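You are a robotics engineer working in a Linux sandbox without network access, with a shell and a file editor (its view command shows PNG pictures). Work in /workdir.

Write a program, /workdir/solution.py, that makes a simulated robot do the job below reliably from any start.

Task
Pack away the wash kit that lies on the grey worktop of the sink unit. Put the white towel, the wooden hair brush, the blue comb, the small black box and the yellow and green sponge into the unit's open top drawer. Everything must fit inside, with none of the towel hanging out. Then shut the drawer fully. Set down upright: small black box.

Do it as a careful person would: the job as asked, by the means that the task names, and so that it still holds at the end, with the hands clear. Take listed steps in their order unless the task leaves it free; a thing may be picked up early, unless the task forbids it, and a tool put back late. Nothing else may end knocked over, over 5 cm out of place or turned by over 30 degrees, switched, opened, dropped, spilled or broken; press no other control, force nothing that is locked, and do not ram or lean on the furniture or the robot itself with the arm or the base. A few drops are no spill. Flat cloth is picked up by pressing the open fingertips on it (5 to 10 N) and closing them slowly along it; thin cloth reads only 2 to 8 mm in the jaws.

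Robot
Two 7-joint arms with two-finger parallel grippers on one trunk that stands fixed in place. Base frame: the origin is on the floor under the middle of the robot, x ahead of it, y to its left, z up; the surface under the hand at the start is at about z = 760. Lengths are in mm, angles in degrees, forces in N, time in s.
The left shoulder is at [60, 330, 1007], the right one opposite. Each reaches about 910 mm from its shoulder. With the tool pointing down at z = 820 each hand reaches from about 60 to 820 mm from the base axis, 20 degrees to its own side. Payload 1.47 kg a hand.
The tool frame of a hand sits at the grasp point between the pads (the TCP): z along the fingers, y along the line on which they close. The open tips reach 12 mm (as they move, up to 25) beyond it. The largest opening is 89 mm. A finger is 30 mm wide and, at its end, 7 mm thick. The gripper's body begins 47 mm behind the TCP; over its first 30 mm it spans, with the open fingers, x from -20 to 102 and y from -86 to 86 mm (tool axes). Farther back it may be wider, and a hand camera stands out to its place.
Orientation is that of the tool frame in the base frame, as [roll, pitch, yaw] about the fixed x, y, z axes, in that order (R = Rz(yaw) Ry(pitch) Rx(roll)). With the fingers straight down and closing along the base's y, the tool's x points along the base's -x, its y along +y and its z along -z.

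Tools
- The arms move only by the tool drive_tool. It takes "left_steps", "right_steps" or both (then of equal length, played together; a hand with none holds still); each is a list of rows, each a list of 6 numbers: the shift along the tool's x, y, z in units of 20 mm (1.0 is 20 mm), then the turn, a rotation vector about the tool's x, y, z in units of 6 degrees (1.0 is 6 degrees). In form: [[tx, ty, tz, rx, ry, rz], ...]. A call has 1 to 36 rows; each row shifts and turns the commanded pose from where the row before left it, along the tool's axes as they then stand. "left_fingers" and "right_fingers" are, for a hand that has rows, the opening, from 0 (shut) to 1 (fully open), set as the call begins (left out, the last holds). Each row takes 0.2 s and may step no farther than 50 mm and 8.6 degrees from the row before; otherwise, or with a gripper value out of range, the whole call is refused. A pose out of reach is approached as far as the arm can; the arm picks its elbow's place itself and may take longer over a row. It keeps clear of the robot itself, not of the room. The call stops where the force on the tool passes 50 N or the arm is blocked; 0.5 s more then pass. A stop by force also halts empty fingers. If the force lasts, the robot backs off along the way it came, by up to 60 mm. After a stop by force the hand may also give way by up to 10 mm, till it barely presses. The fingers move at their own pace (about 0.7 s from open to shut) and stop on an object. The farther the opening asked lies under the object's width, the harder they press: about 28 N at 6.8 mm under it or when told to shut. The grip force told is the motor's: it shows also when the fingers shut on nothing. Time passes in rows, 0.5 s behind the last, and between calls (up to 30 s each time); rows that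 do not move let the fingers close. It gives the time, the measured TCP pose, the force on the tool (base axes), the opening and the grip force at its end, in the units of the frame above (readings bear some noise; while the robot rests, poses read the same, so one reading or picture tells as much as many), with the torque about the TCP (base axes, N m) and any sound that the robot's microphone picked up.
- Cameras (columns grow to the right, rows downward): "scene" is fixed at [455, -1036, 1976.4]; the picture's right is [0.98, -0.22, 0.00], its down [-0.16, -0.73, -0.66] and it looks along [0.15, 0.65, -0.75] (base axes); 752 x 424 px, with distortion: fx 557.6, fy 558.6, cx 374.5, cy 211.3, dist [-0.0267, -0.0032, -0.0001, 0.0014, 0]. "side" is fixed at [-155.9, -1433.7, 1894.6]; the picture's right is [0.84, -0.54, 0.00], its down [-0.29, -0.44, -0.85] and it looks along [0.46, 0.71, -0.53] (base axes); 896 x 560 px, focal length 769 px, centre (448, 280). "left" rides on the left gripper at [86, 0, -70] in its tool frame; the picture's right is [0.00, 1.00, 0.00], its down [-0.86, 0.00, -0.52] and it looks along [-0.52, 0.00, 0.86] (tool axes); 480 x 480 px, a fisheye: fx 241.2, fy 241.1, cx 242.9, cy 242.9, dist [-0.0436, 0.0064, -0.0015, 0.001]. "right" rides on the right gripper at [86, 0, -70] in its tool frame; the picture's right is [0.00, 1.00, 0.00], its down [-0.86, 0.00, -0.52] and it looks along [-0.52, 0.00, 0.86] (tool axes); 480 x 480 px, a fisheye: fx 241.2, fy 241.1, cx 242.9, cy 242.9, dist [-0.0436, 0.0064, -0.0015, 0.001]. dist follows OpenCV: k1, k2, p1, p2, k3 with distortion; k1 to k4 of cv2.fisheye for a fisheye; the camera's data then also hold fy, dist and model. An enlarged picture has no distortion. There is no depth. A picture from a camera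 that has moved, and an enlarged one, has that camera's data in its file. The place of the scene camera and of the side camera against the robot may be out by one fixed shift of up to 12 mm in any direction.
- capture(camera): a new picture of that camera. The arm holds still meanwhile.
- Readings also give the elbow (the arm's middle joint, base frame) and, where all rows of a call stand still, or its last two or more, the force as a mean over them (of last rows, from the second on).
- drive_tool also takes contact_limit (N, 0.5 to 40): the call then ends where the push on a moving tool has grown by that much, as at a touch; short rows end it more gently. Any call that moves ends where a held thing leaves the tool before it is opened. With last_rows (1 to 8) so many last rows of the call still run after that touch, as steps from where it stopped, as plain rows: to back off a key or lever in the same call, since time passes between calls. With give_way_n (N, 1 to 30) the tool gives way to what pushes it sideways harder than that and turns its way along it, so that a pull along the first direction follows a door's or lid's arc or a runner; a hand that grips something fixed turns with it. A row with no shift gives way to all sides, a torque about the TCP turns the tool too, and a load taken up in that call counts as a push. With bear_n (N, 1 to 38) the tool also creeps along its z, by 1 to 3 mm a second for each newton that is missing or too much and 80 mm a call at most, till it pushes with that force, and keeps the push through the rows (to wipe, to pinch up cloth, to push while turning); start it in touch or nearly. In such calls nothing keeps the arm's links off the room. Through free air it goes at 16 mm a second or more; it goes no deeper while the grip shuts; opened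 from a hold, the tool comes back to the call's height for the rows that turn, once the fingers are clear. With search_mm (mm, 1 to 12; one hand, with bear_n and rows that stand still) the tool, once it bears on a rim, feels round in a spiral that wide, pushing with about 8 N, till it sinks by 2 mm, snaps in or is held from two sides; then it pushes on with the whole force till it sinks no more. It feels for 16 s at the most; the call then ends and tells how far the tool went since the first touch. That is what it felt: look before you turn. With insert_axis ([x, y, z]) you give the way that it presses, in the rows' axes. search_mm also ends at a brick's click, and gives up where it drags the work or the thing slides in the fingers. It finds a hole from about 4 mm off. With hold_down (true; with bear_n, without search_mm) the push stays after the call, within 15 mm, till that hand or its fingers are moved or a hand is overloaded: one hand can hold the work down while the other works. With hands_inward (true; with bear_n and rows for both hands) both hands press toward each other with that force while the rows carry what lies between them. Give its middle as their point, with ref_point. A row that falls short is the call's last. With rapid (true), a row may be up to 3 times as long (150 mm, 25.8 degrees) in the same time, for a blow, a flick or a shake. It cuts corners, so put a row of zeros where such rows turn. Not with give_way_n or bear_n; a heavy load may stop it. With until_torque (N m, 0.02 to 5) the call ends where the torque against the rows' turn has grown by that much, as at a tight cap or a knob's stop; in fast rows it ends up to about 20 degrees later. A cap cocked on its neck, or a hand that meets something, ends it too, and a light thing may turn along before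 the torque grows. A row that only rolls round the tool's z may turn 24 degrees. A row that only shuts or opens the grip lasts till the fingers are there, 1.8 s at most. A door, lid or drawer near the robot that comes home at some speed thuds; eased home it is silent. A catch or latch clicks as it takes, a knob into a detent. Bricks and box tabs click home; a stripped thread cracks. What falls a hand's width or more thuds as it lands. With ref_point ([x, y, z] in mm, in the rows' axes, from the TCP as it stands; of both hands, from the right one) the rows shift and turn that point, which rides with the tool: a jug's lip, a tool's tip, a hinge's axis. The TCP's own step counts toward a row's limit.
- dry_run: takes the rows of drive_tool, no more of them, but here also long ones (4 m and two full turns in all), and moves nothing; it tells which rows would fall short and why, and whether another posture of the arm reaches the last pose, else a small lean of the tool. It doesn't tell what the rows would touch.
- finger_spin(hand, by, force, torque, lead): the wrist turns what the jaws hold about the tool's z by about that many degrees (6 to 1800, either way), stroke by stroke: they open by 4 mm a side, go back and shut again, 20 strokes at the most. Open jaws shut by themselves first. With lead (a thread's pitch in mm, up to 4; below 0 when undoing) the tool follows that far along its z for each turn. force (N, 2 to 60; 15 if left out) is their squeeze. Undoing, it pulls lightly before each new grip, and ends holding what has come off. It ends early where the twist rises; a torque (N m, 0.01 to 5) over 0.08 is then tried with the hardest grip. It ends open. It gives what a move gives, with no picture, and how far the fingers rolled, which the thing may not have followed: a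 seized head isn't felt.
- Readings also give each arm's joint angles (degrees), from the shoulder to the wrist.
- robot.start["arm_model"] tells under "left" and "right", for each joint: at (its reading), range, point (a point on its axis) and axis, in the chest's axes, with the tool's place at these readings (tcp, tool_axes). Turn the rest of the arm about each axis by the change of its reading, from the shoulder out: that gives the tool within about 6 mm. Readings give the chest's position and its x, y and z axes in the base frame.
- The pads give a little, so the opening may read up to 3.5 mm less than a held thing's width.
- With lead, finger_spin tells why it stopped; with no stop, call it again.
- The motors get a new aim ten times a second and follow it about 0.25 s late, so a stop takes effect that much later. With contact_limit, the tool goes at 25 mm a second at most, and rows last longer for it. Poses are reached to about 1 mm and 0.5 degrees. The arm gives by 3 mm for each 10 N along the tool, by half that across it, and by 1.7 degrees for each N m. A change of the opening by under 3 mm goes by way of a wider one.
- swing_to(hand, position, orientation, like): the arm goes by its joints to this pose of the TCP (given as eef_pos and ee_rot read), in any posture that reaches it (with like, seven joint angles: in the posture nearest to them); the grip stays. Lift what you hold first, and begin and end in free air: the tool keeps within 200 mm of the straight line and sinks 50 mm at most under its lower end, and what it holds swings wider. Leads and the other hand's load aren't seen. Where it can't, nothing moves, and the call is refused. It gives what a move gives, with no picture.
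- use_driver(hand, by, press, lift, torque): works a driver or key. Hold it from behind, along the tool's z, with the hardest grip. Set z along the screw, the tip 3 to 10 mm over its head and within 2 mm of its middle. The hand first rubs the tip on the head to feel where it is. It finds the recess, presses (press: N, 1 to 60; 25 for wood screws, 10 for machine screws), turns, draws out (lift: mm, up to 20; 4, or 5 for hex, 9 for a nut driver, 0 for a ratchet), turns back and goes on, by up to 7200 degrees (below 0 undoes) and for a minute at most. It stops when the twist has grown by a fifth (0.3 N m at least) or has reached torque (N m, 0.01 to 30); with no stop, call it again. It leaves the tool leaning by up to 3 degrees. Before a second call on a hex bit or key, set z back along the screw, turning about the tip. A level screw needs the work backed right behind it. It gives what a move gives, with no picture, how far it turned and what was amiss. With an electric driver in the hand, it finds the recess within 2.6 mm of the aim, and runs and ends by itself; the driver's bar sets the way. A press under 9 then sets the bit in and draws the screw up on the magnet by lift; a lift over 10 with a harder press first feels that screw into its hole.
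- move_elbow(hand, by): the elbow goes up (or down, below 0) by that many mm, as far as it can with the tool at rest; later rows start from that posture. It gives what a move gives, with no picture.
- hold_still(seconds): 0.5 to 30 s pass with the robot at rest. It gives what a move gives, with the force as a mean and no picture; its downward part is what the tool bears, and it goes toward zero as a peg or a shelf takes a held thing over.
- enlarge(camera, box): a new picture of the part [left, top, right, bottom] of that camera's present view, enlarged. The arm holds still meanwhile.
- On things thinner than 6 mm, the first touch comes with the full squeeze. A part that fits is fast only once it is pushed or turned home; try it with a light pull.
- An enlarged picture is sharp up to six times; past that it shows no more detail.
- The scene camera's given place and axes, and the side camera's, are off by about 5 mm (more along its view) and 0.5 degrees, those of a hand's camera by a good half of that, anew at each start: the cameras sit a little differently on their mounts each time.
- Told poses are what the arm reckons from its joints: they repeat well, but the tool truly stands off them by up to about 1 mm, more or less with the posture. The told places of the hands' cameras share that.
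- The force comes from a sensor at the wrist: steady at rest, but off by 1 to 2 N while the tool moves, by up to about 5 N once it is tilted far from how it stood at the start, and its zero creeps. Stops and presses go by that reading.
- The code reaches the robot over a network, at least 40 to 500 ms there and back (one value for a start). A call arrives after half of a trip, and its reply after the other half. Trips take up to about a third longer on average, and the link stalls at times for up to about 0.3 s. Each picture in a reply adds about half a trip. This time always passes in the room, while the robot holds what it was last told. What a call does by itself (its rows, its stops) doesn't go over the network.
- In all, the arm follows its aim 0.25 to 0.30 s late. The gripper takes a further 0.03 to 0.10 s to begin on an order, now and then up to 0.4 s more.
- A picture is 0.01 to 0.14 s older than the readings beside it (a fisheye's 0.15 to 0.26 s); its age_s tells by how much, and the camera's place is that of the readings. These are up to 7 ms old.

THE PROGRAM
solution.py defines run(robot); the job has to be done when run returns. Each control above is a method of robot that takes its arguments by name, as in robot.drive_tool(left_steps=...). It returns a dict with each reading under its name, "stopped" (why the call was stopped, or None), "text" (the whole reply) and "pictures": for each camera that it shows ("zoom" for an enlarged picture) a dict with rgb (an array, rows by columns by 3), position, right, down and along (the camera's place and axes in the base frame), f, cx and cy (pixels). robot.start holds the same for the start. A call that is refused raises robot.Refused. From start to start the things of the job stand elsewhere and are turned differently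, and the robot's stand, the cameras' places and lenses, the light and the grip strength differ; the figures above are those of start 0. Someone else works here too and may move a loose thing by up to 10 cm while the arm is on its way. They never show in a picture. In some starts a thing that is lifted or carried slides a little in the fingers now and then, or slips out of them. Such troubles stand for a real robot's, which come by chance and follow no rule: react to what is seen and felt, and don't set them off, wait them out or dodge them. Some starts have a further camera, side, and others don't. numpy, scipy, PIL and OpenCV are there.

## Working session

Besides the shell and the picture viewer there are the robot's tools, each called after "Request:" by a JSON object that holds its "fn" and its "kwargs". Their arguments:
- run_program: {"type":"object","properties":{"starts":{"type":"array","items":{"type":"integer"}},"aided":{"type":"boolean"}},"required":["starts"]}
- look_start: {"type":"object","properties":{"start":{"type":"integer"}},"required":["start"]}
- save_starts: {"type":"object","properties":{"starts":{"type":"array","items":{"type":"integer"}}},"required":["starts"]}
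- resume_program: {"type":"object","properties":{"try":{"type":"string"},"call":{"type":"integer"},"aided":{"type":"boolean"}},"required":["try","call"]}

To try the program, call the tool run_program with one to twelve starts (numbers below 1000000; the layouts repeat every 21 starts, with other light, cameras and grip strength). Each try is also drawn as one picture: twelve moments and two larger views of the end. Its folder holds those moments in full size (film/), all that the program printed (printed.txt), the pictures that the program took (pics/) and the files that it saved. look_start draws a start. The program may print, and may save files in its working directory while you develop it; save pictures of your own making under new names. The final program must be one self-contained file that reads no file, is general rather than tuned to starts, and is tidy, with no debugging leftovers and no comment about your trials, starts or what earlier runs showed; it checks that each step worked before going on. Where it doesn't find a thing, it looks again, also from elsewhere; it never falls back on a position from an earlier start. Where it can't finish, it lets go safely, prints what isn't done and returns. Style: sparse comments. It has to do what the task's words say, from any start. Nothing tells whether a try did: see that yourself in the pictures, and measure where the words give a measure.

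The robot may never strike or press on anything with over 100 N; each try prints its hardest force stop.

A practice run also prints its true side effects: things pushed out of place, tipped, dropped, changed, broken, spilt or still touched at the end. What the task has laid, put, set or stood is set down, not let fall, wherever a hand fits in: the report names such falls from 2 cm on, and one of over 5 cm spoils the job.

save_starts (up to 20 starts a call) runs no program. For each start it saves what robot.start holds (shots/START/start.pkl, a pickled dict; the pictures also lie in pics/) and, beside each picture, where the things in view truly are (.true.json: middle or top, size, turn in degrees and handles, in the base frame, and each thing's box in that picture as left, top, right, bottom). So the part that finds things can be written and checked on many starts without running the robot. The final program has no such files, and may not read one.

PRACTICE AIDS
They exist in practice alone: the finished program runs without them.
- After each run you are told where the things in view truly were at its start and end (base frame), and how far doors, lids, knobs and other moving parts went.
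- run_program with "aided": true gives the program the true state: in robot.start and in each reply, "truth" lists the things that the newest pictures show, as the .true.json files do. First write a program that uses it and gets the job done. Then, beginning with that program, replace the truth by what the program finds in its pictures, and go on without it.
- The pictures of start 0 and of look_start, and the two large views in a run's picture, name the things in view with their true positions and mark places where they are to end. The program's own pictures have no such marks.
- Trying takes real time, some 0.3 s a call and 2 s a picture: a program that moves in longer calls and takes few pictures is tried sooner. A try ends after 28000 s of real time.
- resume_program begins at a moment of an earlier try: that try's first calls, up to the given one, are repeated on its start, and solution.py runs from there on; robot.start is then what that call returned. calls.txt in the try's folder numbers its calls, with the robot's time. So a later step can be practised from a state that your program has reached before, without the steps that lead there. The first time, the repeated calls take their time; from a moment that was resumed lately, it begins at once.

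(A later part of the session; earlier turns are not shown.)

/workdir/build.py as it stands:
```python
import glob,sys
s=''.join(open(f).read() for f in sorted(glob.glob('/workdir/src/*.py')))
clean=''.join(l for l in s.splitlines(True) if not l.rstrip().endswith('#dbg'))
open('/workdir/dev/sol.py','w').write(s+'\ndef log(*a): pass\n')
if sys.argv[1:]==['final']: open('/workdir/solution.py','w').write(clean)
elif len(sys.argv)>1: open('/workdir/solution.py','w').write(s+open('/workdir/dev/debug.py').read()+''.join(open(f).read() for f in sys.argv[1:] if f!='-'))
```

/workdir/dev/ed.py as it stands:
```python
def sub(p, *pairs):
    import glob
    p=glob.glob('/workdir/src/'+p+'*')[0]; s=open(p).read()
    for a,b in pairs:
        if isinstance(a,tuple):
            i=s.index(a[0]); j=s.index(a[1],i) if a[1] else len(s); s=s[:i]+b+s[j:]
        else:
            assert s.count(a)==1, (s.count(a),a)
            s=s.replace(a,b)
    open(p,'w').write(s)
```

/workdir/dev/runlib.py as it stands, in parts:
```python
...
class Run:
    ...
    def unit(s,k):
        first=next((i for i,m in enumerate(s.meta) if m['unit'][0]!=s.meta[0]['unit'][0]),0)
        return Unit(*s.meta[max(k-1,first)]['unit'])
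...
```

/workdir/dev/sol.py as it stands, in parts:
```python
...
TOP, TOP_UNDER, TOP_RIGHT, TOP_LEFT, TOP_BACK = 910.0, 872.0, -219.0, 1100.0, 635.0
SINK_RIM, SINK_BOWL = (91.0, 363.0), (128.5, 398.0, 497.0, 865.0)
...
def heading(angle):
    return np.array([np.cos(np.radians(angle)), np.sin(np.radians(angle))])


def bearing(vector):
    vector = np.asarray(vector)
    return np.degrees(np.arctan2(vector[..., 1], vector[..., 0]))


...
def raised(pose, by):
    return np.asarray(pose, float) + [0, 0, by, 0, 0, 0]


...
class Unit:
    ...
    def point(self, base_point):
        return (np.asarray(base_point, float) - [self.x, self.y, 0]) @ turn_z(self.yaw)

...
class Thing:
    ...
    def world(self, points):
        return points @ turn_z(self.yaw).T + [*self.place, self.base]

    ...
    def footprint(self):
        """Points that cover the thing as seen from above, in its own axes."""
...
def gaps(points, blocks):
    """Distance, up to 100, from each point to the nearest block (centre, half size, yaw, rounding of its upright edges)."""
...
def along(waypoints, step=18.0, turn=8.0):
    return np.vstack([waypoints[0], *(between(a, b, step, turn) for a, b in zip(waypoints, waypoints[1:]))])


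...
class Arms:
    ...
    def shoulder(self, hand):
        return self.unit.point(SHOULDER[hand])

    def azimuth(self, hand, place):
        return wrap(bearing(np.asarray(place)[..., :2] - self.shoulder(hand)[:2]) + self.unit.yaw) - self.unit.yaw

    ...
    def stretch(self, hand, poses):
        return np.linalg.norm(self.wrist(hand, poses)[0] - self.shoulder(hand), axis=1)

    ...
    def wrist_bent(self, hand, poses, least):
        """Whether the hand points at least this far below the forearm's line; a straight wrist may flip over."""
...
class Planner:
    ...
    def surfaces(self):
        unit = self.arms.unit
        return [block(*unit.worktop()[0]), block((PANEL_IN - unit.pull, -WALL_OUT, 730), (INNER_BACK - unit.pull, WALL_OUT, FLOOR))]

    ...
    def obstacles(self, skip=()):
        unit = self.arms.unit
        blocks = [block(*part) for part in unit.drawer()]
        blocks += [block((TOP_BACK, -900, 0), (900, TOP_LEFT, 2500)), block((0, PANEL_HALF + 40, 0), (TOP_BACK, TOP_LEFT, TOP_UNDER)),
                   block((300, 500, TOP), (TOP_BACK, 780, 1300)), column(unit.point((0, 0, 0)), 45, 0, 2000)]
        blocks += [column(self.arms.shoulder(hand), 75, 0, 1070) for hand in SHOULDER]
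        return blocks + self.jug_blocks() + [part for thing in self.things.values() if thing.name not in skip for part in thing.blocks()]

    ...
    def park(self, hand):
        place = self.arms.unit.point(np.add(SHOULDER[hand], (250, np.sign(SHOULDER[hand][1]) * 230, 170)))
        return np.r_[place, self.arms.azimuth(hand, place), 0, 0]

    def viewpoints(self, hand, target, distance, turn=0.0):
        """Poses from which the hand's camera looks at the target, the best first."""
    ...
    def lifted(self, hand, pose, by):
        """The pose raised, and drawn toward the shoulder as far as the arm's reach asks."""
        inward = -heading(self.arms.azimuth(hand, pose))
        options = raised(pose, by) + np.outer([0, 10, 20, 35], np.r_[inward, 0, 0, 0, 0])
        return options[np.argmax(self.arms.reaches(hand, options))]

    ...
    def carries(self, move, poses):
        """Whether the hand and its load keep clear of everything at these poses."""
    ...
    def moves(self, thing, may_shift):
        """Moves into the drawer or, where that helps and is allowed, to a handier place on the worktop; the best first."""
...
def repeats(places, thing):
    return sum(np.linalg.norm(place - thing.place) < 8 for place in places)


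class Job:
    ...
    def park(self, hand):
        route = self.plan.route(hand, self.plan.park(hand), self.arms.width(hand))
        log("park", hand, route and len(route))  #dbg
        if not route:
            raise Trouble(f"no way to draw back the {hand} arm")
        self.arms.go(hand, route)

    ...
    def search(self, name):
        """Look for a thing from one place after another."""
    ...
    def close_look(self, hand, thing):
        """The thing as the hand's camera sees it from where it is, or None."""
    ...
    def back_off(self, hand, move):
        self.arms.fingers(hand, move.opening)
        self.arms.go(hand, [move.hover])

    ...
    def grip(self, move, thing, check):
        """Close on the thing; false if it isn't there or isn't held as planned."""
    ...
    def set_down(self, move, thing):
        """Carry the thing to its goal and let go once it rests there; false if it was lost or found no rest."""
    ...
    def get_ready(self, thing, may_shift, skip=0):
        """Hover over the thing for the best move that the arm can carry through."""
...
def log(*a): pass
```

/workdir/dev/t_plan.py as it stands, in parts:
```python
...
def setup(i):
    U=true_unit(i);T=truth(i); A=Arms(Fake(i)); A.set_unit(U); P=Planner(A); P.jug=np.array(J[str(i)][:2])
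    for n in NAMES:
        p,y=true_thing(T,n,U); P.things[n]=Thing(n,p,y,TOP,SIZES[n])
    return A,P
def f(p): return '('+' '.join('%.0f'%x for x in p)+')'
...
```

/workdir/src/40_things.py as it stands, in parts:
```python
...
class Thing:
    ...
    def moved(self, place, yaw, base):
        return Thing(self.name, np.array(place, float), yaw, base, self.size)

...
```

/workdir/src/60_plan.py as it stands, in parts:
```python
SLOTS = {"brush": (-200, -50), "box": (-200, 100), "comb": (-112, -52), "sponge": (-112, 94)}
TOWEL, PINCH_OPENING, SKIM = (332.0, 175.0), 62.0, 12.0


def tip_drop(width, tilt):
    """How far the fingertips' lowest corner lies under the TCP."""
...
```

View /workdir/runs/041_start273/film.png

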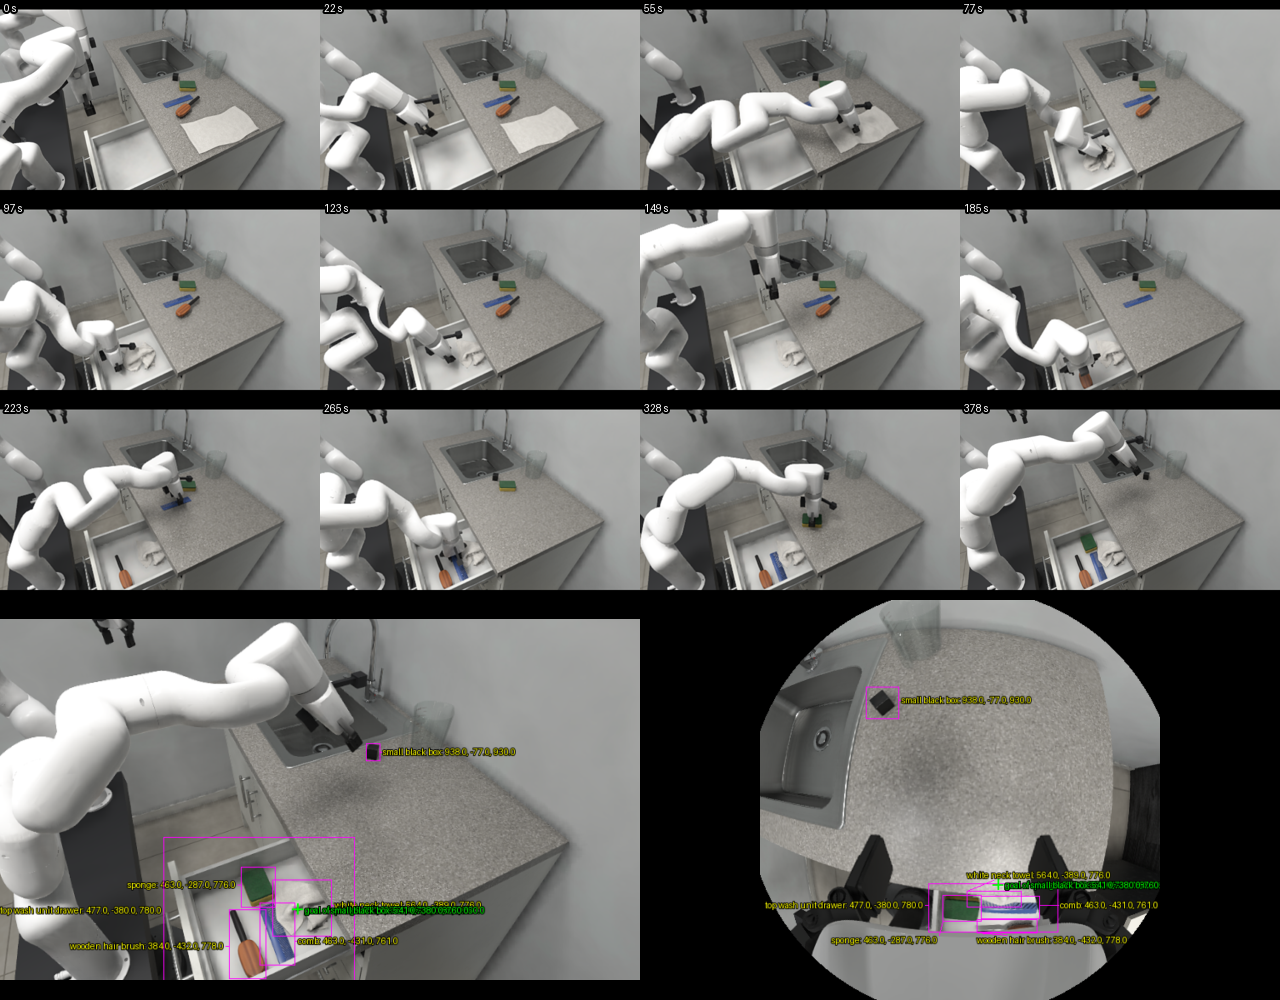

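```bash
cd /workdir; cp solution.py dev/final_041.py; cat src/50_arms.py; sed -n 28,75p src/10_models.py; cat dev/t_moved.py
```

```text
@functools.cache
def hand_spheres(width):
    """The gripper as spheres (x, y, z, radius) in tool axes: the fingers, and all the rest."""
    tip, half = tip_reach(width), width / 2
    knuckle = np.array([np.interp(width, [0, 30, 58, OPEN], values) for values in ([45, 60, 70, 79], [-42, -46, -54, -68])])
    fingers, rest = [], []
    for side in (-1, 1):
        fingers += [(x, side * (half + 3.5), tip - d, 3.5) for x in (-12.5, 0, 12.5) for d in (3.5, 12, 21, 30, 39)]
        fingers += [(0, side * (half + 6), tip - d, 7.5) for d in (14, 22, 30)]
        joint = np.array([half + 7, tip - 45])
        for y, z in [*np.linspace(joint, knuckle, 4), *np.linspace(knuckle, (48, -88), 3)[1:]]:
            rest.append((0, side * y, z, 10))
        rest += [(side * 7, y, -58, 11) for y in (-40, 40)]
        for z, depth in ((-57, 15), (-75, 17), (-95, 20), (-118, 23), (-142, 26)):
            rest += [(side * depth, y, z, 11) for y in (-41, -20, 0, 20, 41)]
    rest += [(0, y, z, 25) for y in (-27, 27) for z in (-85, -110, -135)]
    rest += [(-47, y, z, 10) for y in (-9, 9) for z in (-90, -101, -112)]
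    rest += [(93, 0, -82, 19), (70, 0, -101, 8), (52, 0, -113, 8)]
    rest += [(0, 0, z, 42) for z in (-165, -200, -235, -265)] + [(0, 0, -165, 57)]
    return np.array(fingers), np.array(rest)


def block(low, high):
    return (*np.add(low, high) / 2, *np.subtract(high, low) / 2, 0, 0)


def gaps(points, blocks):
    """Distance, up to 100, from each point to the nearest block (centre, half size, yaw, rounding of its upright edges)."""
    nearest = np.full(points.shape[:-1], 100.0)
    low, high = points.reshape(-1, 3).min(0) - 100, points.reshape(-1, 3).max(0) + 100
    for u, v, z, a, b, c, yaw, radius in blocks:
        extent = np.array([a, b, c] if yaw == 0 else [a + b, a + b, c])
        if np.any([u, v, z] + extent < low) or np.any([u, v, z] - extent > high):
            continue
        local = np.abs((points - [u, v, z]) @ turn_z(yaw)) - [a - radius, b - radius, c]
        x, y, up = np.moveaxis(local, -1, 0)
        flat = np.hypot(np.maximum(x, 0), np.maximum(y, 0)) + np.minimum(np.maximum(x, y), 0) - radius
        nearest = np.minimum(nearest, np.hypot(np.maximum(flat, 0), np.maximum(up, 0)) + np.minimum(np.maximum(flat, up), 0))
    return nearest


def in_space(poses, points):
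    poses = np.atleast_2d(poses)
    return poses[:, None, :3] + np.einsum("nij,kj->nki", tool_axes(poses), points[:, :3])


def between(start, end, step, turn):
    """Evenly spaced poses after `start`, up to `end`."""
    change = np.subtract(end, start)
    count = int(max(np.linalg.norm(change[:3]) / step, np.linalg.norm(change[3:]) / turn)) + 1
    return start + np.outer(np.arange(1, count + 1) / count, change)


def along(waypoints, step=18.0, turn=8.0):
    return np.vstack([waypoints[0], *(between(a, b, step, turn) for a, b in zip(waypoints, waypoints[1:]))])


def rows_for(poses):
    axes = tool_axes(poses)
    shifts = np.einsum("nji,nj->ni", axes[:-1], np.diff(poses[:, :3], axis=0))
    turns = Rotation.from_matrix(np.swapaxes(axes[:-1], 1, 2) @ axes[1:]).as_rotvec(degrees=True)
    return np.c_[shifts / 20, turns / 6].tolist()


class Arms:
    """The robot's arms and hand cameras, addressed in the unit's frame."""

    def __init__(self, robot):
        self.robot, self.reading = robot, robot.start
        self.unit, self.aim, self.elbow_play = None, {}, 20.0

    def set_unit(self, unit):
        self.unit = unit
        self.aim = {hand: self.measured(hand) for hand in SHOULDER}

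    def shoulder(self, hand):
        return self.unit.point(SHOULDER[hand])

    def azimuth(self, hand, place):
        return wrap(bearing(np.asarray(place)[..., :2] - self.shoulder(hand)[:2]) + self.unit.yaw) - self.unit.yaw

    def unwound(self, hand, poses):
        """The same poses with the yaw that twists the wrist least."""
        poses = np.array(poses, float)
        azimuth = self.azimuth(hand, poses)
        poses[..., 3] = azimuth + wrap(poses[..., 3] - azimuth)
        return poses

    def measured(self, hand):
        roll, pitch, yaw = self.reading[hand + "_ee_rot"]
        place = self.unit.point(self.reading[hand + "_eef_pos"])
        twist = self.reading[hand + "_joint angles"][6] * (1 if hand == "left" else -1)
        near = self.azimuth(hand, place) + twist
        return np.r_[place, near + wrap(yaw - self.unit.yaw - near), -pitch, wrap(roll - 180)]

    def width(self, hand):
        return self.reading[hand + "_gripper_width"]

    def force(self, hand):
        return np.array(self.reading[hand + "_contact_force"]) @ turn_z(self.unit.yaw)

    def wrist(self, hand, poses):
        poses = np.atleast_2d(poses)
        down = tool_axes(poses)[..., 2]
        behind = poses[:, :3] - WRIST_BACK * down
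        inward = self.shoulder(hand) - behind
        inward -= down * np.sum(inward * down, 1)[:, None]
        inward /= np.linalg.norm(inward, axis=1)[:, None] + 1e-9
        return behind + WRIST_ASIDE * inward, inward, np.cross(inward, down)

    def stretch(self, hand, poses):
        return np.linalg.norm(self.wrist(hand, poses)[0] - self.shoulder(hand), axis=1)

    def forearm_axes(self, hand, wrist):
        """With the elbow up: the way from the wrist back to the shoulder, its upward normal, and the forearm's angle to it."""
        back = self.shoulder(hand) - wrist
        span = np.linalg.norm(back, axis=1)[:, None]
        up = [0, 0, 1] - back * back[:, 2:] / span ** 2
        angle = np.arccos(((span ** 2 + FOREARM ** 2 - UPPER_ARM ** 2) / (2 * span * FOREARM)).clip(0, 1))
        return back / span, up / (np.linalg.norm(up, axis=1)[:, None] + 1e-9), angle

    def reaches(self, hand, poses, slack=0.0):
        """Whether the arm gets to each pose without winding up its wrist."""
        poses = np.atleast_2d(poses)
        stretch, twist = self.stretch(hand, poses), np.abs(poses[:, 3] - self.azimuth(hand, poses))
        return (stretch > REACH_MIN - 4 * slack) & (stretch < REACH_MAX + slack) & (twist < 135 + 12 * slack)

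    def wrist_bent(self, hand, poses, least):
        """Whether the hand points at least this far below the forearm's line; a straight wrist may flip over."""
        down = tool_axes(poses)[..., 2]
        back, up, angle = self.forearm_axes(hand, self.wrist(hand, poses)[0])
        angle = angle + np.radians(12.5)
        straight = -np.sum(down * (back * np.cos(angle) + up * np.sin(angle)), 1)
        upward = np.sum(down * (up * np.cos(angle) - back * np.sin(angle)), 1)
        return (straight < np.cos(np.radians(least))) & (upward < 0.5 * np.sqrt(1 - straight.clip(-1, 1) ** 2))

    def forearm(self, hand, poses):
        """Spheres round the wrist and the forearm."""
        wrist, inward, aside = self.wrist(hand, poses)
        back, up, angle = self.forearm_axes(hand, wrist)
        way = back * np.cos(angle) + 0.7 * up * np.sin(angle)
        return np.stack([wrist - 38 * inward, wrist + 40 * aside, wrist - 40 * aside]
                        + [wrist + d * way for d in (0, 70, 140, 210, 280)], 1), 50.0

    def drive(self, hand, rows, width=None, **options):
        if width is not None:
            options[hand + "_fingers"] = float(np.clip(width / OPEN, 0, 1))
        self.reading = self.robot.drive_tool(**{hand + "_steps": rows}, **options)
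        return self.reading["stopped"]

    def move(self, hand, waypoints, step=42.0, width=None, **options):
        """Go through the waypoints with a short rest at each; gives the reason for a stop, or None."""
        poses = [self.aim[hand]]
        for waypoint in waypoints:
            poses += [*between(poses[-1], waypoint, step, 7.5), np.array(waypoint, float)]
        stopped = None
        for first in range(0, len(poses) - 1, 36):
            stopped = self.drive(hand, rows_for(np.array(poses[first:first + 37])), width, **options)
            width = None
            if stopped:
                break
        now = self.measured(hand)
        now[3] = poses[-1][3] + wrap(now[3] - poses[-1][3]) if not stopped else now[3]
        arrived = not stopped and np.all(np.abs(now - poses[-1]) < [2.5, 2.5, 2.5, 1.2, 1.2, 1.2])
        self.aim[hand] = poses[-1] if arrived else now
        return stopped

    def go(self, hand, waypoints, **options):
        """A move through free air, which has to arrive."""
        for _ in range(2):
            stopped = self.move(hand, waypoints, **options)
            miss = np.abs(self.aim[hand] - waypoints[-1])
            if stopped or miss.max() > 25:
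                raise Trouble(stopped or "the arm fell short")
            if not miss.any():
                return
            waypoints, options = waypoints[-1:], {}

    def fingers(self, hand, width, rows=1, **options):
        stopped = self.drive(hand, [[0.0] * 6] * rows, width, **options)
        if options:
            self.aim[hand] = self.measured(hand)
        return stopped

    def tidy_posture(self, hand):
        """Keep the elbow up and the wrist unflipped, so that the joints stay far from their ends."""
        joints, pose = self.reading[hand + "_joint angles"], self.aim[hand]
        if abs(joints[2]) > 95 or abs(joints[4]) > 135 or joints[5] < 0:
            inward, yaw = -heading(self.azimuth(hand, pose)), self.azimuth(hand, (0, 0)) + self.unit.yaw
            ways = ([raised(pose, 40), np.r_[pose[:2] + d * inward, max(pose[2], 1160), pose[3:]]] for d in (0, 80, 160))
            way = next((way for way in ways if self.feasible(hand, way)), None)
            if way:
                self.go(hand, way)
                home, first = np.r_[SHOULDER[hand][:2] + 440 * heading(yaw), 1200], yaw if hand == "right" else -yaw
                with contextlib.suppress(self.robot.Refused):
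                    self.reading = self.robot.swing_to(hand=hand, position=home.tolist(), orientation=[180, 0, float(yaw)],
                                                       like=[float(first), 5, 0, 85, 0, 85, 0])
                self.aim[hand] = self.measured(hand)
            log("swing", joints, bool(way), self.reading[hand + "_joint angles"])  #dbg
        elif abs(joints[2]) > self.elbow_play:
            with contextlib.suppress(self.robot.Refused):
                self.reading = self.robot.move_elbow(hand=hand, by=150)
            self.aim[hand] = self.measured(hand)
            self.elbow_play = max(abs(self.reading[hand + "_joint angles"][2]) + 8, 30)
            log("elbow", joints, self.reading[hand + "_joint angles"])  #dbg

    def feasible(self, hand, waypoints):
        poses = along([self.aim[hand], *waypoints], 200, 30)
        try:
            return "short" not in self.robot.dry_run(**{hand + "_steps": rows_for(poses)})["text"]
        except self.robot.Refused:
            return False

    def picture(self, camera, box=None):
        reply = self.robot.capture(camera=camera) if box is None else self.robot.enlarge(camera=camera, box=box)
        self.shot = reply  #dbg
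        picture = reply["pictures"][camera if box is None else "zoom"]
        return View(picture, camera, self.width(camera)) if camera in SHOULDER else View(picture)
JUG_HEIGHT, JUG_FOOT, JUG_RIM, JUG_HANDLE = 145.0, 49.5, 60.5, 102.0

SHOULDER = {"left": (60.0, 330.0, 1007.0), "right": (60.0, -330.0, 1007.0)}
UPPER_ARM, FOREARM, WRIST_BACK, WRIST_ASIDE = 298.0, 351.0, 247.0, 76.0
REACH_MIN, REACH_MAX = 215.0, 638.0
OPEN = 88.8
CAMERA_PLACE, CAMERA_LEAN = np.array([86.0, 0.0, -70.0]), 31.0
CAMERA_AXES = np.array([[0, 1, 0], [-0.857, 0, -0.516], [-0.516, 0, 0.857]])


def tip_reach(width):
    """How far the fingertips stand beyond the TCP at this opening."""
    return float(np.interp(width, [0, 14, 27, 40, 53, 71, OPEN], [25.2, 25.5, 25.2, 24.3, 22.5, 18.5, 12.4]))


def wrap(angle, period=360.0):
    return (angle + period / 2) % period - period / 2


def heading(angle):
    return np.array([np.cos(np.radians(angle)), np.sin(np.radians(angle))])


def bearing(vector):
    vector = np.asarray(vector)
    return np.degrees(np.arctan2(vector[..., 1], vector[..., 0]))


def turn_z(angle):
    c, s = heading(angle)
    return np.array([[c, -s, 0], [s, c, 0], [0, 0, 1.0]])


def corners(low, high):
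    return np.array(list(itertools.product(*zip(low, high))), float)


def tool_axes(poses):
    yaw, tilt, roll = np.moveaxis(np.asarray(poses, float)[..., 3:6], -1, 0)
    return Rotation.from_euler("ZYX", np.stack([yaw, -tilt, roll + 180], -1), degrees=True).as_matrix()


def raised(pose, by):
    return np.asarray(pose, float) + [0, 0, by, 0, 0, 0]


class Trouble(Exception):
    """A step did not go as planned."""
from t_plan import *
import copy
rng=np.random.default_rng(int(sys.argv[1]))
def chain(A,P,n):
    for k in range(5):
        m=None
        for c in itertools.islice(P.moves(P.things[n],k<3),8):
            if P.route(c.hand,c.hover,c.opening): m=c; break
        if not m: return k
        P.things[n]=m.goal; A.aim[m.hand]=m.path[-2]+[0,0,60,0,0,0]
        if m.goal.in_drawer: return None
    return 5
for i in map(int,sys.argv[2:]):
    A,P=setup(i); tot=bad=0
    A.aim[P.hands[0]]=next(P.viewpoints(P.hands[0],(-130,0,780),390)); A.aim[P.hands[1]]=P.park(P.hands[1])
    for n in ('brush','comb','box','sponge'):
        keep=dict(P.things); aim=dict(A.aim); ph=rng.uniform(0,360)
        for a in range(0,360,60):
            t=keep[n]; new=t.moved(t.place+rng.uniform(60,100)*heading(a+ph),t.yaw+rng.uniform(-10,10),TOP)
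            pts=new.world(new.footprint())+[0,0,2]
            if min(gaps(pts+[0,0,z],P.obstacles((n,))).min() for z in (0,25))<6 or pts[:,0].min()<-10 or pts[:,1].min()<TOP_RIGHT or pts[:,1].max()>SINK_RIM[1]+10: continue
            P.things[n]=new; r=chain(A,P,n); tot+=1
            if r is not None:
                bad+=1; d=min(np.linalg.norm(A.shoulder(h)[:2]-new.place) for h in P.hands)
                print(i,n,'NO MOVE at step',r,f(new.place),'%.0f'%new.yaw,'dist %.0f'%d,'gap %.0f'%gaps(pts,[b for k,x in keep.items() if k!=n for b in x.blocks()]).min(),'jug %.0f'%gaps(pts,P.jug_blocks()).min(),flush=True)
            P.things=dict(keep); A.aim=dict(aim)
        if chain(A,P,n) is not None: print(i,n,'NOMINAL FAIL')
    print(i,'done',bad,'of',tot,flush=True)
```

```bash
cd /workdir/dev; grep -n "SIZES\b.*=\|HANDLE_\w*.*=\|^WOOD\|BRISTLES.*=" ../src/*.py | head; sed -n 1,75p ../src/40_things.py; cat > /tmp/t_far.py <<'E'
from t_plan import *
A,P=setup(0); print('jug',P.jug,'shoulders',A.shoulder('right'),A.shoulder('left'),{n:(t.place.round(),round(t.yaw)) for n,t in P.things.items()})
A.aim['right']=next(P.viewpoints('right',(-130,0,780),390)); A.aim['left']=P.park('left')
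for n in ('brush','comb'): del P.things[n]
b=P.things['box']; p=A.unit.point((938,-77,930))[:2]; print(p, -135+90-A.unit.yaw)
way=(p-A.shoulder('right')[:2]); way/=np.linalg.norm(way)
for yaw in (0,15,30,45,60,75):
    out=[]
    for d in range(870,925,5):
        P.things['box']=b.moved(A.shoulder('right')[:2]+d*way,bearing(way)+yaw,TOP)
        out.append((d,bool(next(P.moves(P.things['box'],True),None))))
    print(yaw,max([d for d,ok in out if ok],default=None))
E
PYTHONPATH=.:/tmp:$PYTHONPATH python3 /tmp/t_far.py
```

```text
../src/40_things.py:3:SIZES = {"brush": (92.0, 49.0, 37.0), "comb": (175.0, 40.0, 4.0), "box": (34.0, 30.0, 40.0), "sponge": (90.0, 60.0, 32.0)}
../src/40_things.py:5:BRISTLES, WOOD, HANDLE_LENGTH, HANDLE_WIDTH = 15.0, 25.0, 92.0, 16.0


SIZES = {"brush": (92.0, 49.0, 37.0), "comb": (175.0, 40.0, 4.0), "box": (34.0, 30.0, 40.0), "sponge": (90.0, 60.0, 32.0)}
ROUNDING = {"brush": 21.0, "comb": 2.0, "box": 1.0, "sponge": 8.0}
BRISTLES, WOOD, HANDLE_LENGTH, HANDLE_WIDTH = 15.0, 25.0, 92.0, 16.0


@dataclass
class Thing:
    """A rigid thing. For the brush, place and size are its head's, and the handle points against `yaw`."""
    name: str
    place: np.ndarray
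    yaw: float
    base: float
    size: tuple
    error: float = 0.0

    @property
    def in_drawer(self):
        return bool(self.base < TOP - 30)

    @property
    def stands(self):
        """Whether it has its usual height; the box may still be upside down."""
        return self.size[2] == SIZES[self.name][2]

    @property
    def overhangs(self):
        """Whether one end juts out over the drawer, far enough for the fingers."""
        along, across = np.abs(heading(self.yaw))
        return not self.in_drawer and abs(self.place[1]) < WALL_IN - 15 and self.place[0] + 24 + 40 * across < 72 * along

    def moved(self, place, yaw, base):
        return Thing(self.name, np.array(place, float), yaw, base, self.size)

    def world(self, points):
        return points @ turn_z(self.yaw).T + [*self.place, self.base]

    def blocks(self):
        half = np.array(self.size) / 2
        blocks = [((0, 0, half[2]), half, min(ROUNDING[self.name], half[1]))]
        if self.name == "brush":
            blocks.append(((-half[0] - HANDLE_LENGTH / 2, 0, half[2]), (HANDLE_LENGTH / 2, HANDLE_WIDTH / 2, half[2]), 0))
        return [(*self.world(np.array(centre)), *half, self.yaw, radius) for centre, half, radius in blocks]

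    def rim(self, z, inset=0.0):
        """Points round the main part at this height, in the thing's own axes."""
        radius = min(ROUNDING[self.name], self.size[1] / 2)
        arcs = [(np.array(self.size[:2]) / 2 - radius) * np.sign(heading(q + 45)) + (radius - inset) * heading(q + a)
                for q in (0, 90, 180, 270) for a in (0, 22, 45, 68, 90)]
        return np.c_[arcs, np.full(len(arcs), z)]

    def coloured_part(self):
        length, _, height = self.size
        if self.name != "brush":
            return np.vstack([self.rim(0), self.rim(height)])
        if self.stands:
            return np.vstack([self.rim(BRISTLES + 2), self.rim(height - 6), self.rim(height, 6)])
        wood = replace(self, size=(length, WOOD, height))
        return np.vstack([wood.rim(0, 6), wood.rim(12), wood.rim(height - 12), wood.rim(height, 6)])

    def footprint(self):
        """Points that cover the thing as seen from above, in its own axes."""
        half = np.array(self.size[:2]) / 2
        points = plane_grid(*[np.linspace(-h, h, int(h / 11) + 2) for h in half], 0).reshape(-1, 3)
        if self.name == "brush":
            handle = plane_grid(-half[0] - np.linspace(15, HANDLE_LENGTH, 5), [-HANDLE_WIDTH / 2, HANDLE_WIDTH / 2], 0)
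            points = np.vstack([points, handle.reshape(-1, 3)])
        return points


class Colours:
    """White-balanced colour ratios of a picture, and the pixels that look at the worktop or into the drawer."""

    def __init__(self, view, unit):
jug [539 263] shoulders [-515.6   50.  1007. ] [-515.6  710.  1007. ] {'brush': (array([184.,  46.]), -159), 'comb': (array([210., 140.]), 180), 'box': (array([295., 323.]), -38), 'sponge': (array([316., 217.]), 153)}
[362.4 303. ] -45.0
0 905
15 895
30 890
45 895
60 900
75 895
```

```bash
cd /workdir/dev; cat > /tmp/t_mv.py <<'E'
import glob,re,numpy as np
n=0
for d in sorted(glob.glob('/workdir/runs/0[23]*_start*')):
    try: L=open(d+'/log.txt').read().splitlines()
    except: continue
    if int(d.split('/')[-1][:3])<24 or not any('pinch' in l for l in L): continue
    n+=1; first={}; done=set()
    for l in L:
        if 'seen#' in l:
            for name,a,b,e in re.findall(r'(brush|comb|box|sponge)\((\S+) (\S+) \S+\)!? e(\S+)',l):
                p=np.array([float(a),float(b)])
                if name in done or float(e)>3.5: continue
                if name in first and np.linalg.norm(p-first[name])>25: print(d.split('/')[-1],'layout',int(d.split('start')[-1])%21,name,first[name],p-first[name],round(np.linalg.norm(p-first[name])))
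                first[name]=p
        m=re.search(r' grip (\w+)',l)
        if m: done.add(m.group(1))
print(n)
E
python3 /tmp/t_mv.py
```

```text
026_start122 layout 17 brush [268.  54.] [-61. -38.] 72
026_start124 layout 19 comb [ 85. 141.] [ 38. -68.] 78
026_start125 layout 20 comb [ 65. 140.] [ 20. -56.] 59
027_start5 layout 5 brush [ 51. -73.] [56. 15.] 58
028_start73 layout 10 box [292. 337.] [-61. -20.] 64
031_start23 layout 2 box [233.  37.] [-17. 275.] 276
034_start168 layout 0 box [294. 322.] [ 90. -18.] 92
034_start169 layout 1 comb [161. 240.] [-62.  12.] 63
034_start171 layout 3 comb [260. 186.] [ 37. -76.] 85
034_start173 layout 5 brush [ 51. -73.] [95. 15.] 96
034_start176 layout 8 comb [202. 239.] [-58.  -5.] 58
035_start181 layout 13 box [245.  12.] [ -2. -73.] 73
035_start186 layout 18 brush [104.  50.] [-53.  -42.2] 68
036_start191 layout 2 box [214. 312.] [-47. -46.] 66
036_start193 layout 4 brush [367.  56.] [29. 51.] 59
036_start200 layout 11 comb [142. 162.] [-62. -30.] 69
036_start208 layout 19 comb [ 85. 140.] [57. 23.] 61
037_start205 layout 16 comb [ 47. -22.] [ -3. -99.] 99
037_start213 layout 3 box [ 51. 272.] [ -4. -78.] 78
037_start223 layout 13 comb [191. 182.] [ 44. -59.] 74
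83
```

```bash
cd /workdir; cp -r src dev/src_041; cd dev; python3 - <<'E'
from ed import sub
sub('60',
('''    def grasps(self, hand, thing, skews, tilts, flip):
        """Grasps that are in reach and clear of the rest, the best first."""
        rows = np.array([(*hold, skew, tilt) for hold in holds(thing, flip) for skew in skews for tilt in tilts])
''','''    def grasps(self, hand, thing, ways, skews, tilts):
        """Grasps that are in reach and clear of the rest, the best first."""
        rows = np.array([(*hold, skew, tilt) for hold in ways for skew in skews for tilt in tilts])
'''),
('self.grasps(hand, thing, skews, tilts, flip), 10','self.grasps(hand, thing, holds(thing, flip), skews, tilts), 10'),
('''    def carries(self, move, poses):
''','''    def carries(self, move, poses, skip=()):
'''),
('''        blocks = self.obstacles((thing.name,)) + self.surfaces()
        low = ''','''        blocks = self.obstacles((thing.name, *skip)) + self.surfaces()
        low = '''),
('''            good = (margin > 35) & (points[..., 0].min(1) > 25) & (points[..., 1].min(1) > TOP_RIGHT + 25)
            good &= points[..., 1].max(1) < SINK_RIM[1] - 15
''','''            good = (margin > 35) & well_on_worktop(points).all(1)
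'''),
('''def holds(thing, flip):
''','''def well_on_worktop(points):
    return (points[..., 0] > 25) & (points[..., 1] > TOP_RIGHT + 25) & (points[..., 1] < SINK_RIM[1] - 15)


def holds(thing, flip):
'''),
('''    def pinches(self, hand, points, base):
''','''    def sweeps(self, sponge, box):
        """Moves on which the sponge, held by one end, sweeps the box nearer with its side and is then put down; the best first."""
        length, width, tall = sponge.size
        ends = [(turn, (13 - length / 2) * heading(turn)[0], width, tall - 27, 0) for turn in (0, 180)]
        radius, others = np.hypot(*box.size[:2]) / 2, self.obstacles(("sponge", "box"))
        for hand in self.hands:
            grasps = list(itertools.islice(self.grasps(hand, sponge, ends, (0, -15, 15), (55, 50, 45)), 6))
            for (past, turn), side, move in itertools.product(((30, 25), (26, 15), (22, 5), (15, 0)), (1, -1), grasps):
                yaw = self.arms.azimuth(hand, box.place) + side * turn
                ahead, aside, stroke = heading(yaw), heading(yaw + side * 90), 100 * heading(yaw + side * 118)
                touch = box.place + (past - length / 2) * ahead - (width / 2 + radius - 5) * aside
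                start, clear = touch - 14 * aside, touch + stroke - 30 * aside
                places = np.array([start, touch, touch + stroke / 2, touch + stroke, clear, clear - 110 * ahead])
                reach = (move.held.place - move.grasp[:2]) @ heading(move.grasp[3])
                way = [np.r_[place - reach * ahead, move.grasp[2] + 8, yaw, move.grasp[4:]] for place in places]
                there = [self.lifted(hand, move.grasp, 52), self.lifted(hand, way[0], 44), way[0]]
                goal, swept = sponge.moved(places[-1], yaw, TOP), box.moved(box.place + stroke, box.yaw, TOP)
                points = np.vstack([thing.world(thing.footprint() + [0, 0, 2]) for thing in (goal, swept)])
                if (well_on_worktop(points).all() and gaps(points, others).min() > 25
                        and self.carries(move, along(there)) and self.carries(move, along(way), ("box",))):
                    yield replace(move, path=[*there, *way[1:], raised(way[-1], -8)], goal=goal)

    def pinches(self, hand, points, base):
'''))
sub('70',
('''    def get_ready(self, thing, may_shift, skip=0):
        """Hover over the thing for the best move that the arm can carry through."""
        moves = self.plan.moves(thing, may_shift)
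''','''    def get_ready(self, moves, skip=0):
        """Hover for the first of these moves that the arm can carry through."""
'''),
('''        log("no move", thing.name)  #dbg
        return None
''','''        log("no move")  #dbg
        return None

    def sweep_nearer(self, box):
        """Sweep a box that the hand can't get at nearer with the sponge; false if there is no way to."""
        sponge = self.plan.things.get("sponge") or self.search("sponge")
        move = sponge and not sponge.in_drawer and not box.in_drawer and self.get_ready(self.plan.sweeps(sponge, box))
        if not move:
            return False
        sponge = self.close_look(move.hand, sponge)
        move = sponge and self.get_ready(self.plan.sweeps(sponge, self.plan.things["box"]))
        move and log("sweep", move.grasp, *move.path)  #dbg
        if move and self.grip(move, sponge, check=True):
            print("The black box is out of reach; sweeping it nearer.")
            self.set_down(move, sponge)
            self.close_look(move.hand, move.goal)
        elif move:
            self.back_off(move.hand, move)
        return True
'''),
('''            move = thing and self.get_ready(thing, shifts < 3)
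            if not move:
                if not thing or doubted:
                    break
''','''            move = thing and self.get_ready(plan.moves(thing, shifts < 3))
            if not move:
                if not thing or doubted and not (name == "box" and self.sweep_nearer(thing)):
                    break
'''),
('''            move = self.get_ready(seen, shifts < 3, 2 * max(repeats(failed, seen) - 1, 0))
            if not move:
                break
''','''            move = self.get_ready(plan.moves(seen, shifts < 3), 2 * max(repeats(failed, seen) - 1, 0))
            if not move:
                continue
'''))
E
cd ..; python3 build.py; cd dev; cat > /tmp/t_far.py <<'E'
from t_plan import *
A,P=setup(0)
A.aim['right']=next(P.viewpoints('right',(-130,0,780),390)); A.aim['left']=P.park('left')
for n in ('brush','comb'): del P.things[n]
b=P.things['box']; S=A.shoulder('right')[:2]
for p in [(362.4,303),(384,304),(340,335),(370,335),(392,320),(385,285),(355,345)]:
    P.things['box']=b.moved(p,-45,TOP); t=time.time()
    m=next(P.sweeps(P.things['sponge'],P.things['box']),None)
    print(p,round(np.linalg.norm(p-S)),'%.1fs'%(time.time()-t),m and (f(m.grasp),[f(q) for q in m.path]))
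E
PYTHONPATH=.:/tmp:$PYTHONPATH python3 /tmp/t_far.py; cat ../runs/041_start273/calls.txt | awk '$2>262 && $2<310'
```

```text
(362.4, 303) 914 0.1s None
(384, 304) 935 0.1s None
(340, 335) 902 0.1s None
(370, 335) 930 0.1s None
(392, 320) 947 0.1s None
(385, 285) 931 0.1s None
(355, 345) 919 0.1s None
151 262.8 s drive_tool
152 264.9 s drive_tool
153 266.3 s drive_tool
154 268.4 s drive_tool
155 268.6 s capture
156 271.1 s dry_run
157 271.4 s dry_run
158 277.5 s drive_tool
159 277.7 s capture
160 279.5 s enlarge
161 282.7 s move_elbow
162 282.9 s dry_run
163 285.4 s drive_tool
164 285.6 s capture
165 287.8 s dry_run
166 288.0 s dry_run
167 290.3 s drive_tool
168 290.5 s capture
169 292.4 s dry_run
170 292.6 s dry_run
171 293.9 s drive_tool
172 295.0 s drive_tool
173 299.1 s drive_tool
174 300.8 s drive_tool
175 301.0 s capture
176 303.5 s drive_tool
177 305.3 s drive_tool
178 308.8 s drive_tool
```

```bash
cd /workdir/dev; cat > /tmp/t_far2.py <<'E'
from t_plan import *
A,P=setup(0); self=P
for n in ('brush','comb'): del P.things[n]
b=P.things['box']; S=A.shoulder('right')[:2]
box=P.things['box']=b.moved((362.4,303),-45,TOP); sponge=P.things['sponge']; hand='right'
length, width, tall = sponge.size
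ends = [(turn, (13 - length / 2) * heading(turn)[0], width, tall - 27, 0) for turn in (0, 180)]
radius, others = np.hypot(*box.size[:2]) / 2, self.obstacles(("sponge", "box"))
grasps = list(itertools.islice(self.grasps(hand, sponge, ends, (0, -15, 15), (55, 50, 45)), 6))
for g in grasps: print(f(g.grasp))
for (past, turn), side, move in itertools.product(((30, 25), (26, 15), (22, 5), (15, 0)), (1, -1), grasps[:3]):
    yaw = self.arms.azimuth(hand, box.place) + side * turn
    ahead, aside, stroke = heading(yaw), heading(yaw + side * 90), 100 * heading(yaw + side * 118)
    touch = box.place + (past - length / 2) * ahead - (width / 2 + radius - 5) * aside
    start, clear = touch - 14 * aside, touch + stroke - 30 * aside
    places = np.array([start, touch, touch + stroke / 2, touch + stroke, clear, clear - 110 * ahead])
    reach = (move.held.place - move.grasp[:2]) @ heading(move.grasp[3])
    way = [np.r_[place - reach * ahead, move.grasp[2] + 8, yaw, move.grasp[4:]] for place in places]
    there = [self.lifted(hand, move.grasp, 52), self.lifted(hand, way[0], 44), way[0]]
    goal, swept = sponge.moved(places[-1], yaw, TOP), box.moved(box.place + stroke, box.yaw, TOP)
    points = np.vstack([thing.world(thing.footprint() + [0, 0, 2]) for thing in (goal, swept)])
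    print(past,turn,side,move.grasp[4],f(places[-1]),f(swept.place),well_on_worktop(points).all(),round(gaps(points, others).min()),self.carries(move, along(there)),self.carries(move, along(way), ("box",)),f(A.stretch(hand,there+way)),A.wrist_bent(hand,np.array(there+way),22)*1)
E
PYTHONPATH=.:/tmp:$PYTHONPATH python3 /tmp/t_far2.py
```

```text
(282 234 940 -27 45 0)
(282 235 940 -27 50 0)
(281 235 939 -27 55 0)
(282 233 940 -12 45 0)
(281 233 940 -12 50 0)
(281 233 939 -12 55 0)
30 25 1 45.0 (226 198) (269 339) False 40 False False (631 697 691 691 683 639 596 612 523) [1 1 1 1 1 1 1 1 1]
30 25 1 50.0 (226 198) (269 339) False 40 False False (629 685 680 680 672 628 585 600 512) [1 1 1 1 1 1 1 1 1]
30 25 1 55.0 (226 198) (269 339) False 40 False False (619 674 670 670 662 618 575 591 502) [1 1 1 1 1 1 1 1 1]
30 25 -1 45.0 (191 319) (302 223) False 40 False False (631 697 691 691 683 639 596 612 523) [1 1 1 1 1 1 1 1 1]
30 25 -1 50.0 (191 319) (302 223) False 40 False False (629 685 680 680 672 628 585 600 512) [1 1 1 1 1 1 1 1 1]
30 25 -1 55.0 (191 319) (302 223) False 40 False False (619 674 670 670 662 618 575 591 502) [1 1 1 1 1 1 1 1 1]
26 15 1 45.0 (206 221) (277 354) False 40 False False (631 633 661 661 656 618 582 592 490) [1 1 1 1 1 1 0 1 0]
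26 15 1 50.0 (206 221) (277 354) False 40 False False (629 635 650 650 644 606 570 580 478) [1 1 1 1 1 0 0 0 0]
26 15 1 55.0 (206 221) (277 354) False 40 False False (619 634 640 640 634 597 561 570 467) [1 1 1 1 1 0 0 0 0]
26 15 -1 45.0 (187 289) (317 214) True 40 False False (631 633 661 661 656 618 582 592 490) [1 1 1 1 1 1 0 1 0]
26 15 -1 50.0 (187 289) (317 214) True 40 False False (629 635 650 650 644 606 570 580 478) [1 1 1 1 1 0 0 0 0]
26 15 -1 55.0 (187 289) (317 214) True 40 True False (619 634 640 640 634 597 561 570 467) [1 1 1 1 1 0 0 0 0]
22 5 1 45.0 (191 248) (287 369) False 40 True False (631 633 637 637 635 605 578 580 472) [1 1 1 1 1 0 0 0 0]
22 5 1 50.0 (191 248) (287 369) False 40 False False (629 630 625 625 623 593 566 568 460) [1 1 0 0 0 0 0 0 0]
22 5 1 55.0 (191 248) (287 369) False 40 False False (619 619 616 616 613 584 557 559 450) [1 0 0 0 0 0 0 0 0]
22 5 -1 45.0 (188 258) (333 207) True 40 True False (631 633 637 637 635 605 578 580 472) [1 1 1 1 1 0 0 0 0]
22 5 -1 50.0 (188 258) (333 207) True 40 False False (629 630 625 625 623 593 566 568 460) [1 1 0 0 0 0 0 0 0]
22 5 -1 55.0 (188 258) (333 207) True 40 False False (619 619 616 616 613 584 557 559 450) [1 0 0 0 0 0 0 0 0]
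15 0 1 45.0 (180 261) (293 375) False 40 True False (631 629 623 623 622 597 575 574 464) [1 1 1 1 1 0 0 0 0]
15 0 1 50.0 (180 261) (293 375) False 40 False False (629 615 611 611 610 585 563 561 452) [1 0 0 0 0 0 0 0 0]
15 0 1 55.0 (180 261) (293 375) False 40 False False (619 605 601 601 600 575 553 552 442) [1 0 0 0 0 0 0 0 0]
15 0 -1 45.0 (186 241) (342 205) True 40 True False (631 629 623 623 622 597 575 574 464) [1 1 1 1 1 0 0 0 0]
15 0 -1 50.0 (186 241) (342 205) True 40 False False (629 615 611 611 610 585 563 561 452) [1 0 0 0 0 0 0 0 0]
15 0 -1 55.0 (186 241) (342 205) True 40 False False (619 605 601 601 600 575 553 552 442) [1 0 0 0 0 0 0 0 0]
```

```bash
cd /workdir/dev; python3 - <<'E'
import re
p='/workdir/src/60_plan.py'; s=open(p).read()
a=s.index('    def sweeps('); b=s.index('    def pinches(')
s=s[:a]+'''    def sweeps(self, sponge, box):
        """Moves on which the sponge, held by one end, sweeps the box nearer with its side and is then put down; the best first."""
        length, width, tall = sponge.size
        ends = [(turn, (13 - length / 2) * heading(turn)[0], width, tall - 27, 0) for turn in (0, 180)]
        apart, others = width / 2 + np.hypot(*box.size[:2]) / 2 - 5, self.obstacles(("sponge", "box"))
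        swing, travel, aside, back = np.array(SWEEP).T
        for hand in self.hands:
            grasps = list(itertools.islice(self.grasps(hand, sponge, ends, (0, -15, 15), (55, 50, 45)), 6))
            for past, turn, side, move in itertools.product((28, 21, 14), (15, 10, 5, 0), (1, -1), grasps):
                yaws = self.arms.azimuth(hand, box.place) + side * (turn + swing)
                track = box.place + np.cumsum(travel * heading(yaws + side * 118), 1).T
                places = track + ((past - length / 2 - back) * heading(yaws) - (apart + aside) * heading(yaws + side * 90)).T
                ahead = (move.held.place - move.grasp[:2]) @ heading(move.grasp[3])
                way = [np.r_[place - ahead * heading(yaw), move.grasp[2] + 8, yaw, move.grasp[4:]] for place, yaw in zip(places, yaws)]
                there = [self.lifted(hand, move.grasp, 52), self.lifted(hand, way[0], 44), way[0]]
                goal, swept = sponge.moved(places[-1], yaws[-1], TOP), box.moved(track[-1], box.yaw, TOP)
                points = np.vstack([thing.world(thing.footprint() + [0, 0, 2]) for thing in (goal, swept)])
                if (well_on_worktop(points).all() and gaps(points, others).min() > 25
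                        and self.carries(move, along(there)) and self.carries(move, along(way), ("box",))):
                    yield replace(move, path=[*there, *way[1:], raised(way[-1], -8)], goal=goal)

'''+s[b:]
s=s.replace('''TOWEL, PINCH_OPENING, SKIM = (332.0, 175.0), 62.0, 12.0
''','''TOWEL, PINCH_OPENING, SKIM = (332.0, 175.0), 62.0, 12.0
# Steps of a sweep: the hand's swing, the swept thing's travel, and how far aside from it and back the hand is.
SWEEP = [(0, 0, 14, 0), (0, 0, 0, 0), (7, 22, 0, 0), (14, 24, 0, 0), (20, 26, 0, 0), (26, 28, 0, 0), (26, 0, 20, 20), (32, 0, 30, 110)]
''')
open(p,'w').write(s)
E
cd ..; python3 build.py; cd dev; PYTHONPATH=.:/tmp:$PYTHONPATH python3 /tmp/t_far.py
```

```text
(362.4, 303) 914 0.1s None
(384, 304) 935 0.1s None
(340, 335) 902 0.1s None
(370, 335) 930 0.1s None
(392, 320) 947 0.1s None
(385, 285) 931 0.2s None
(355, 345) 919 0.1s None
```

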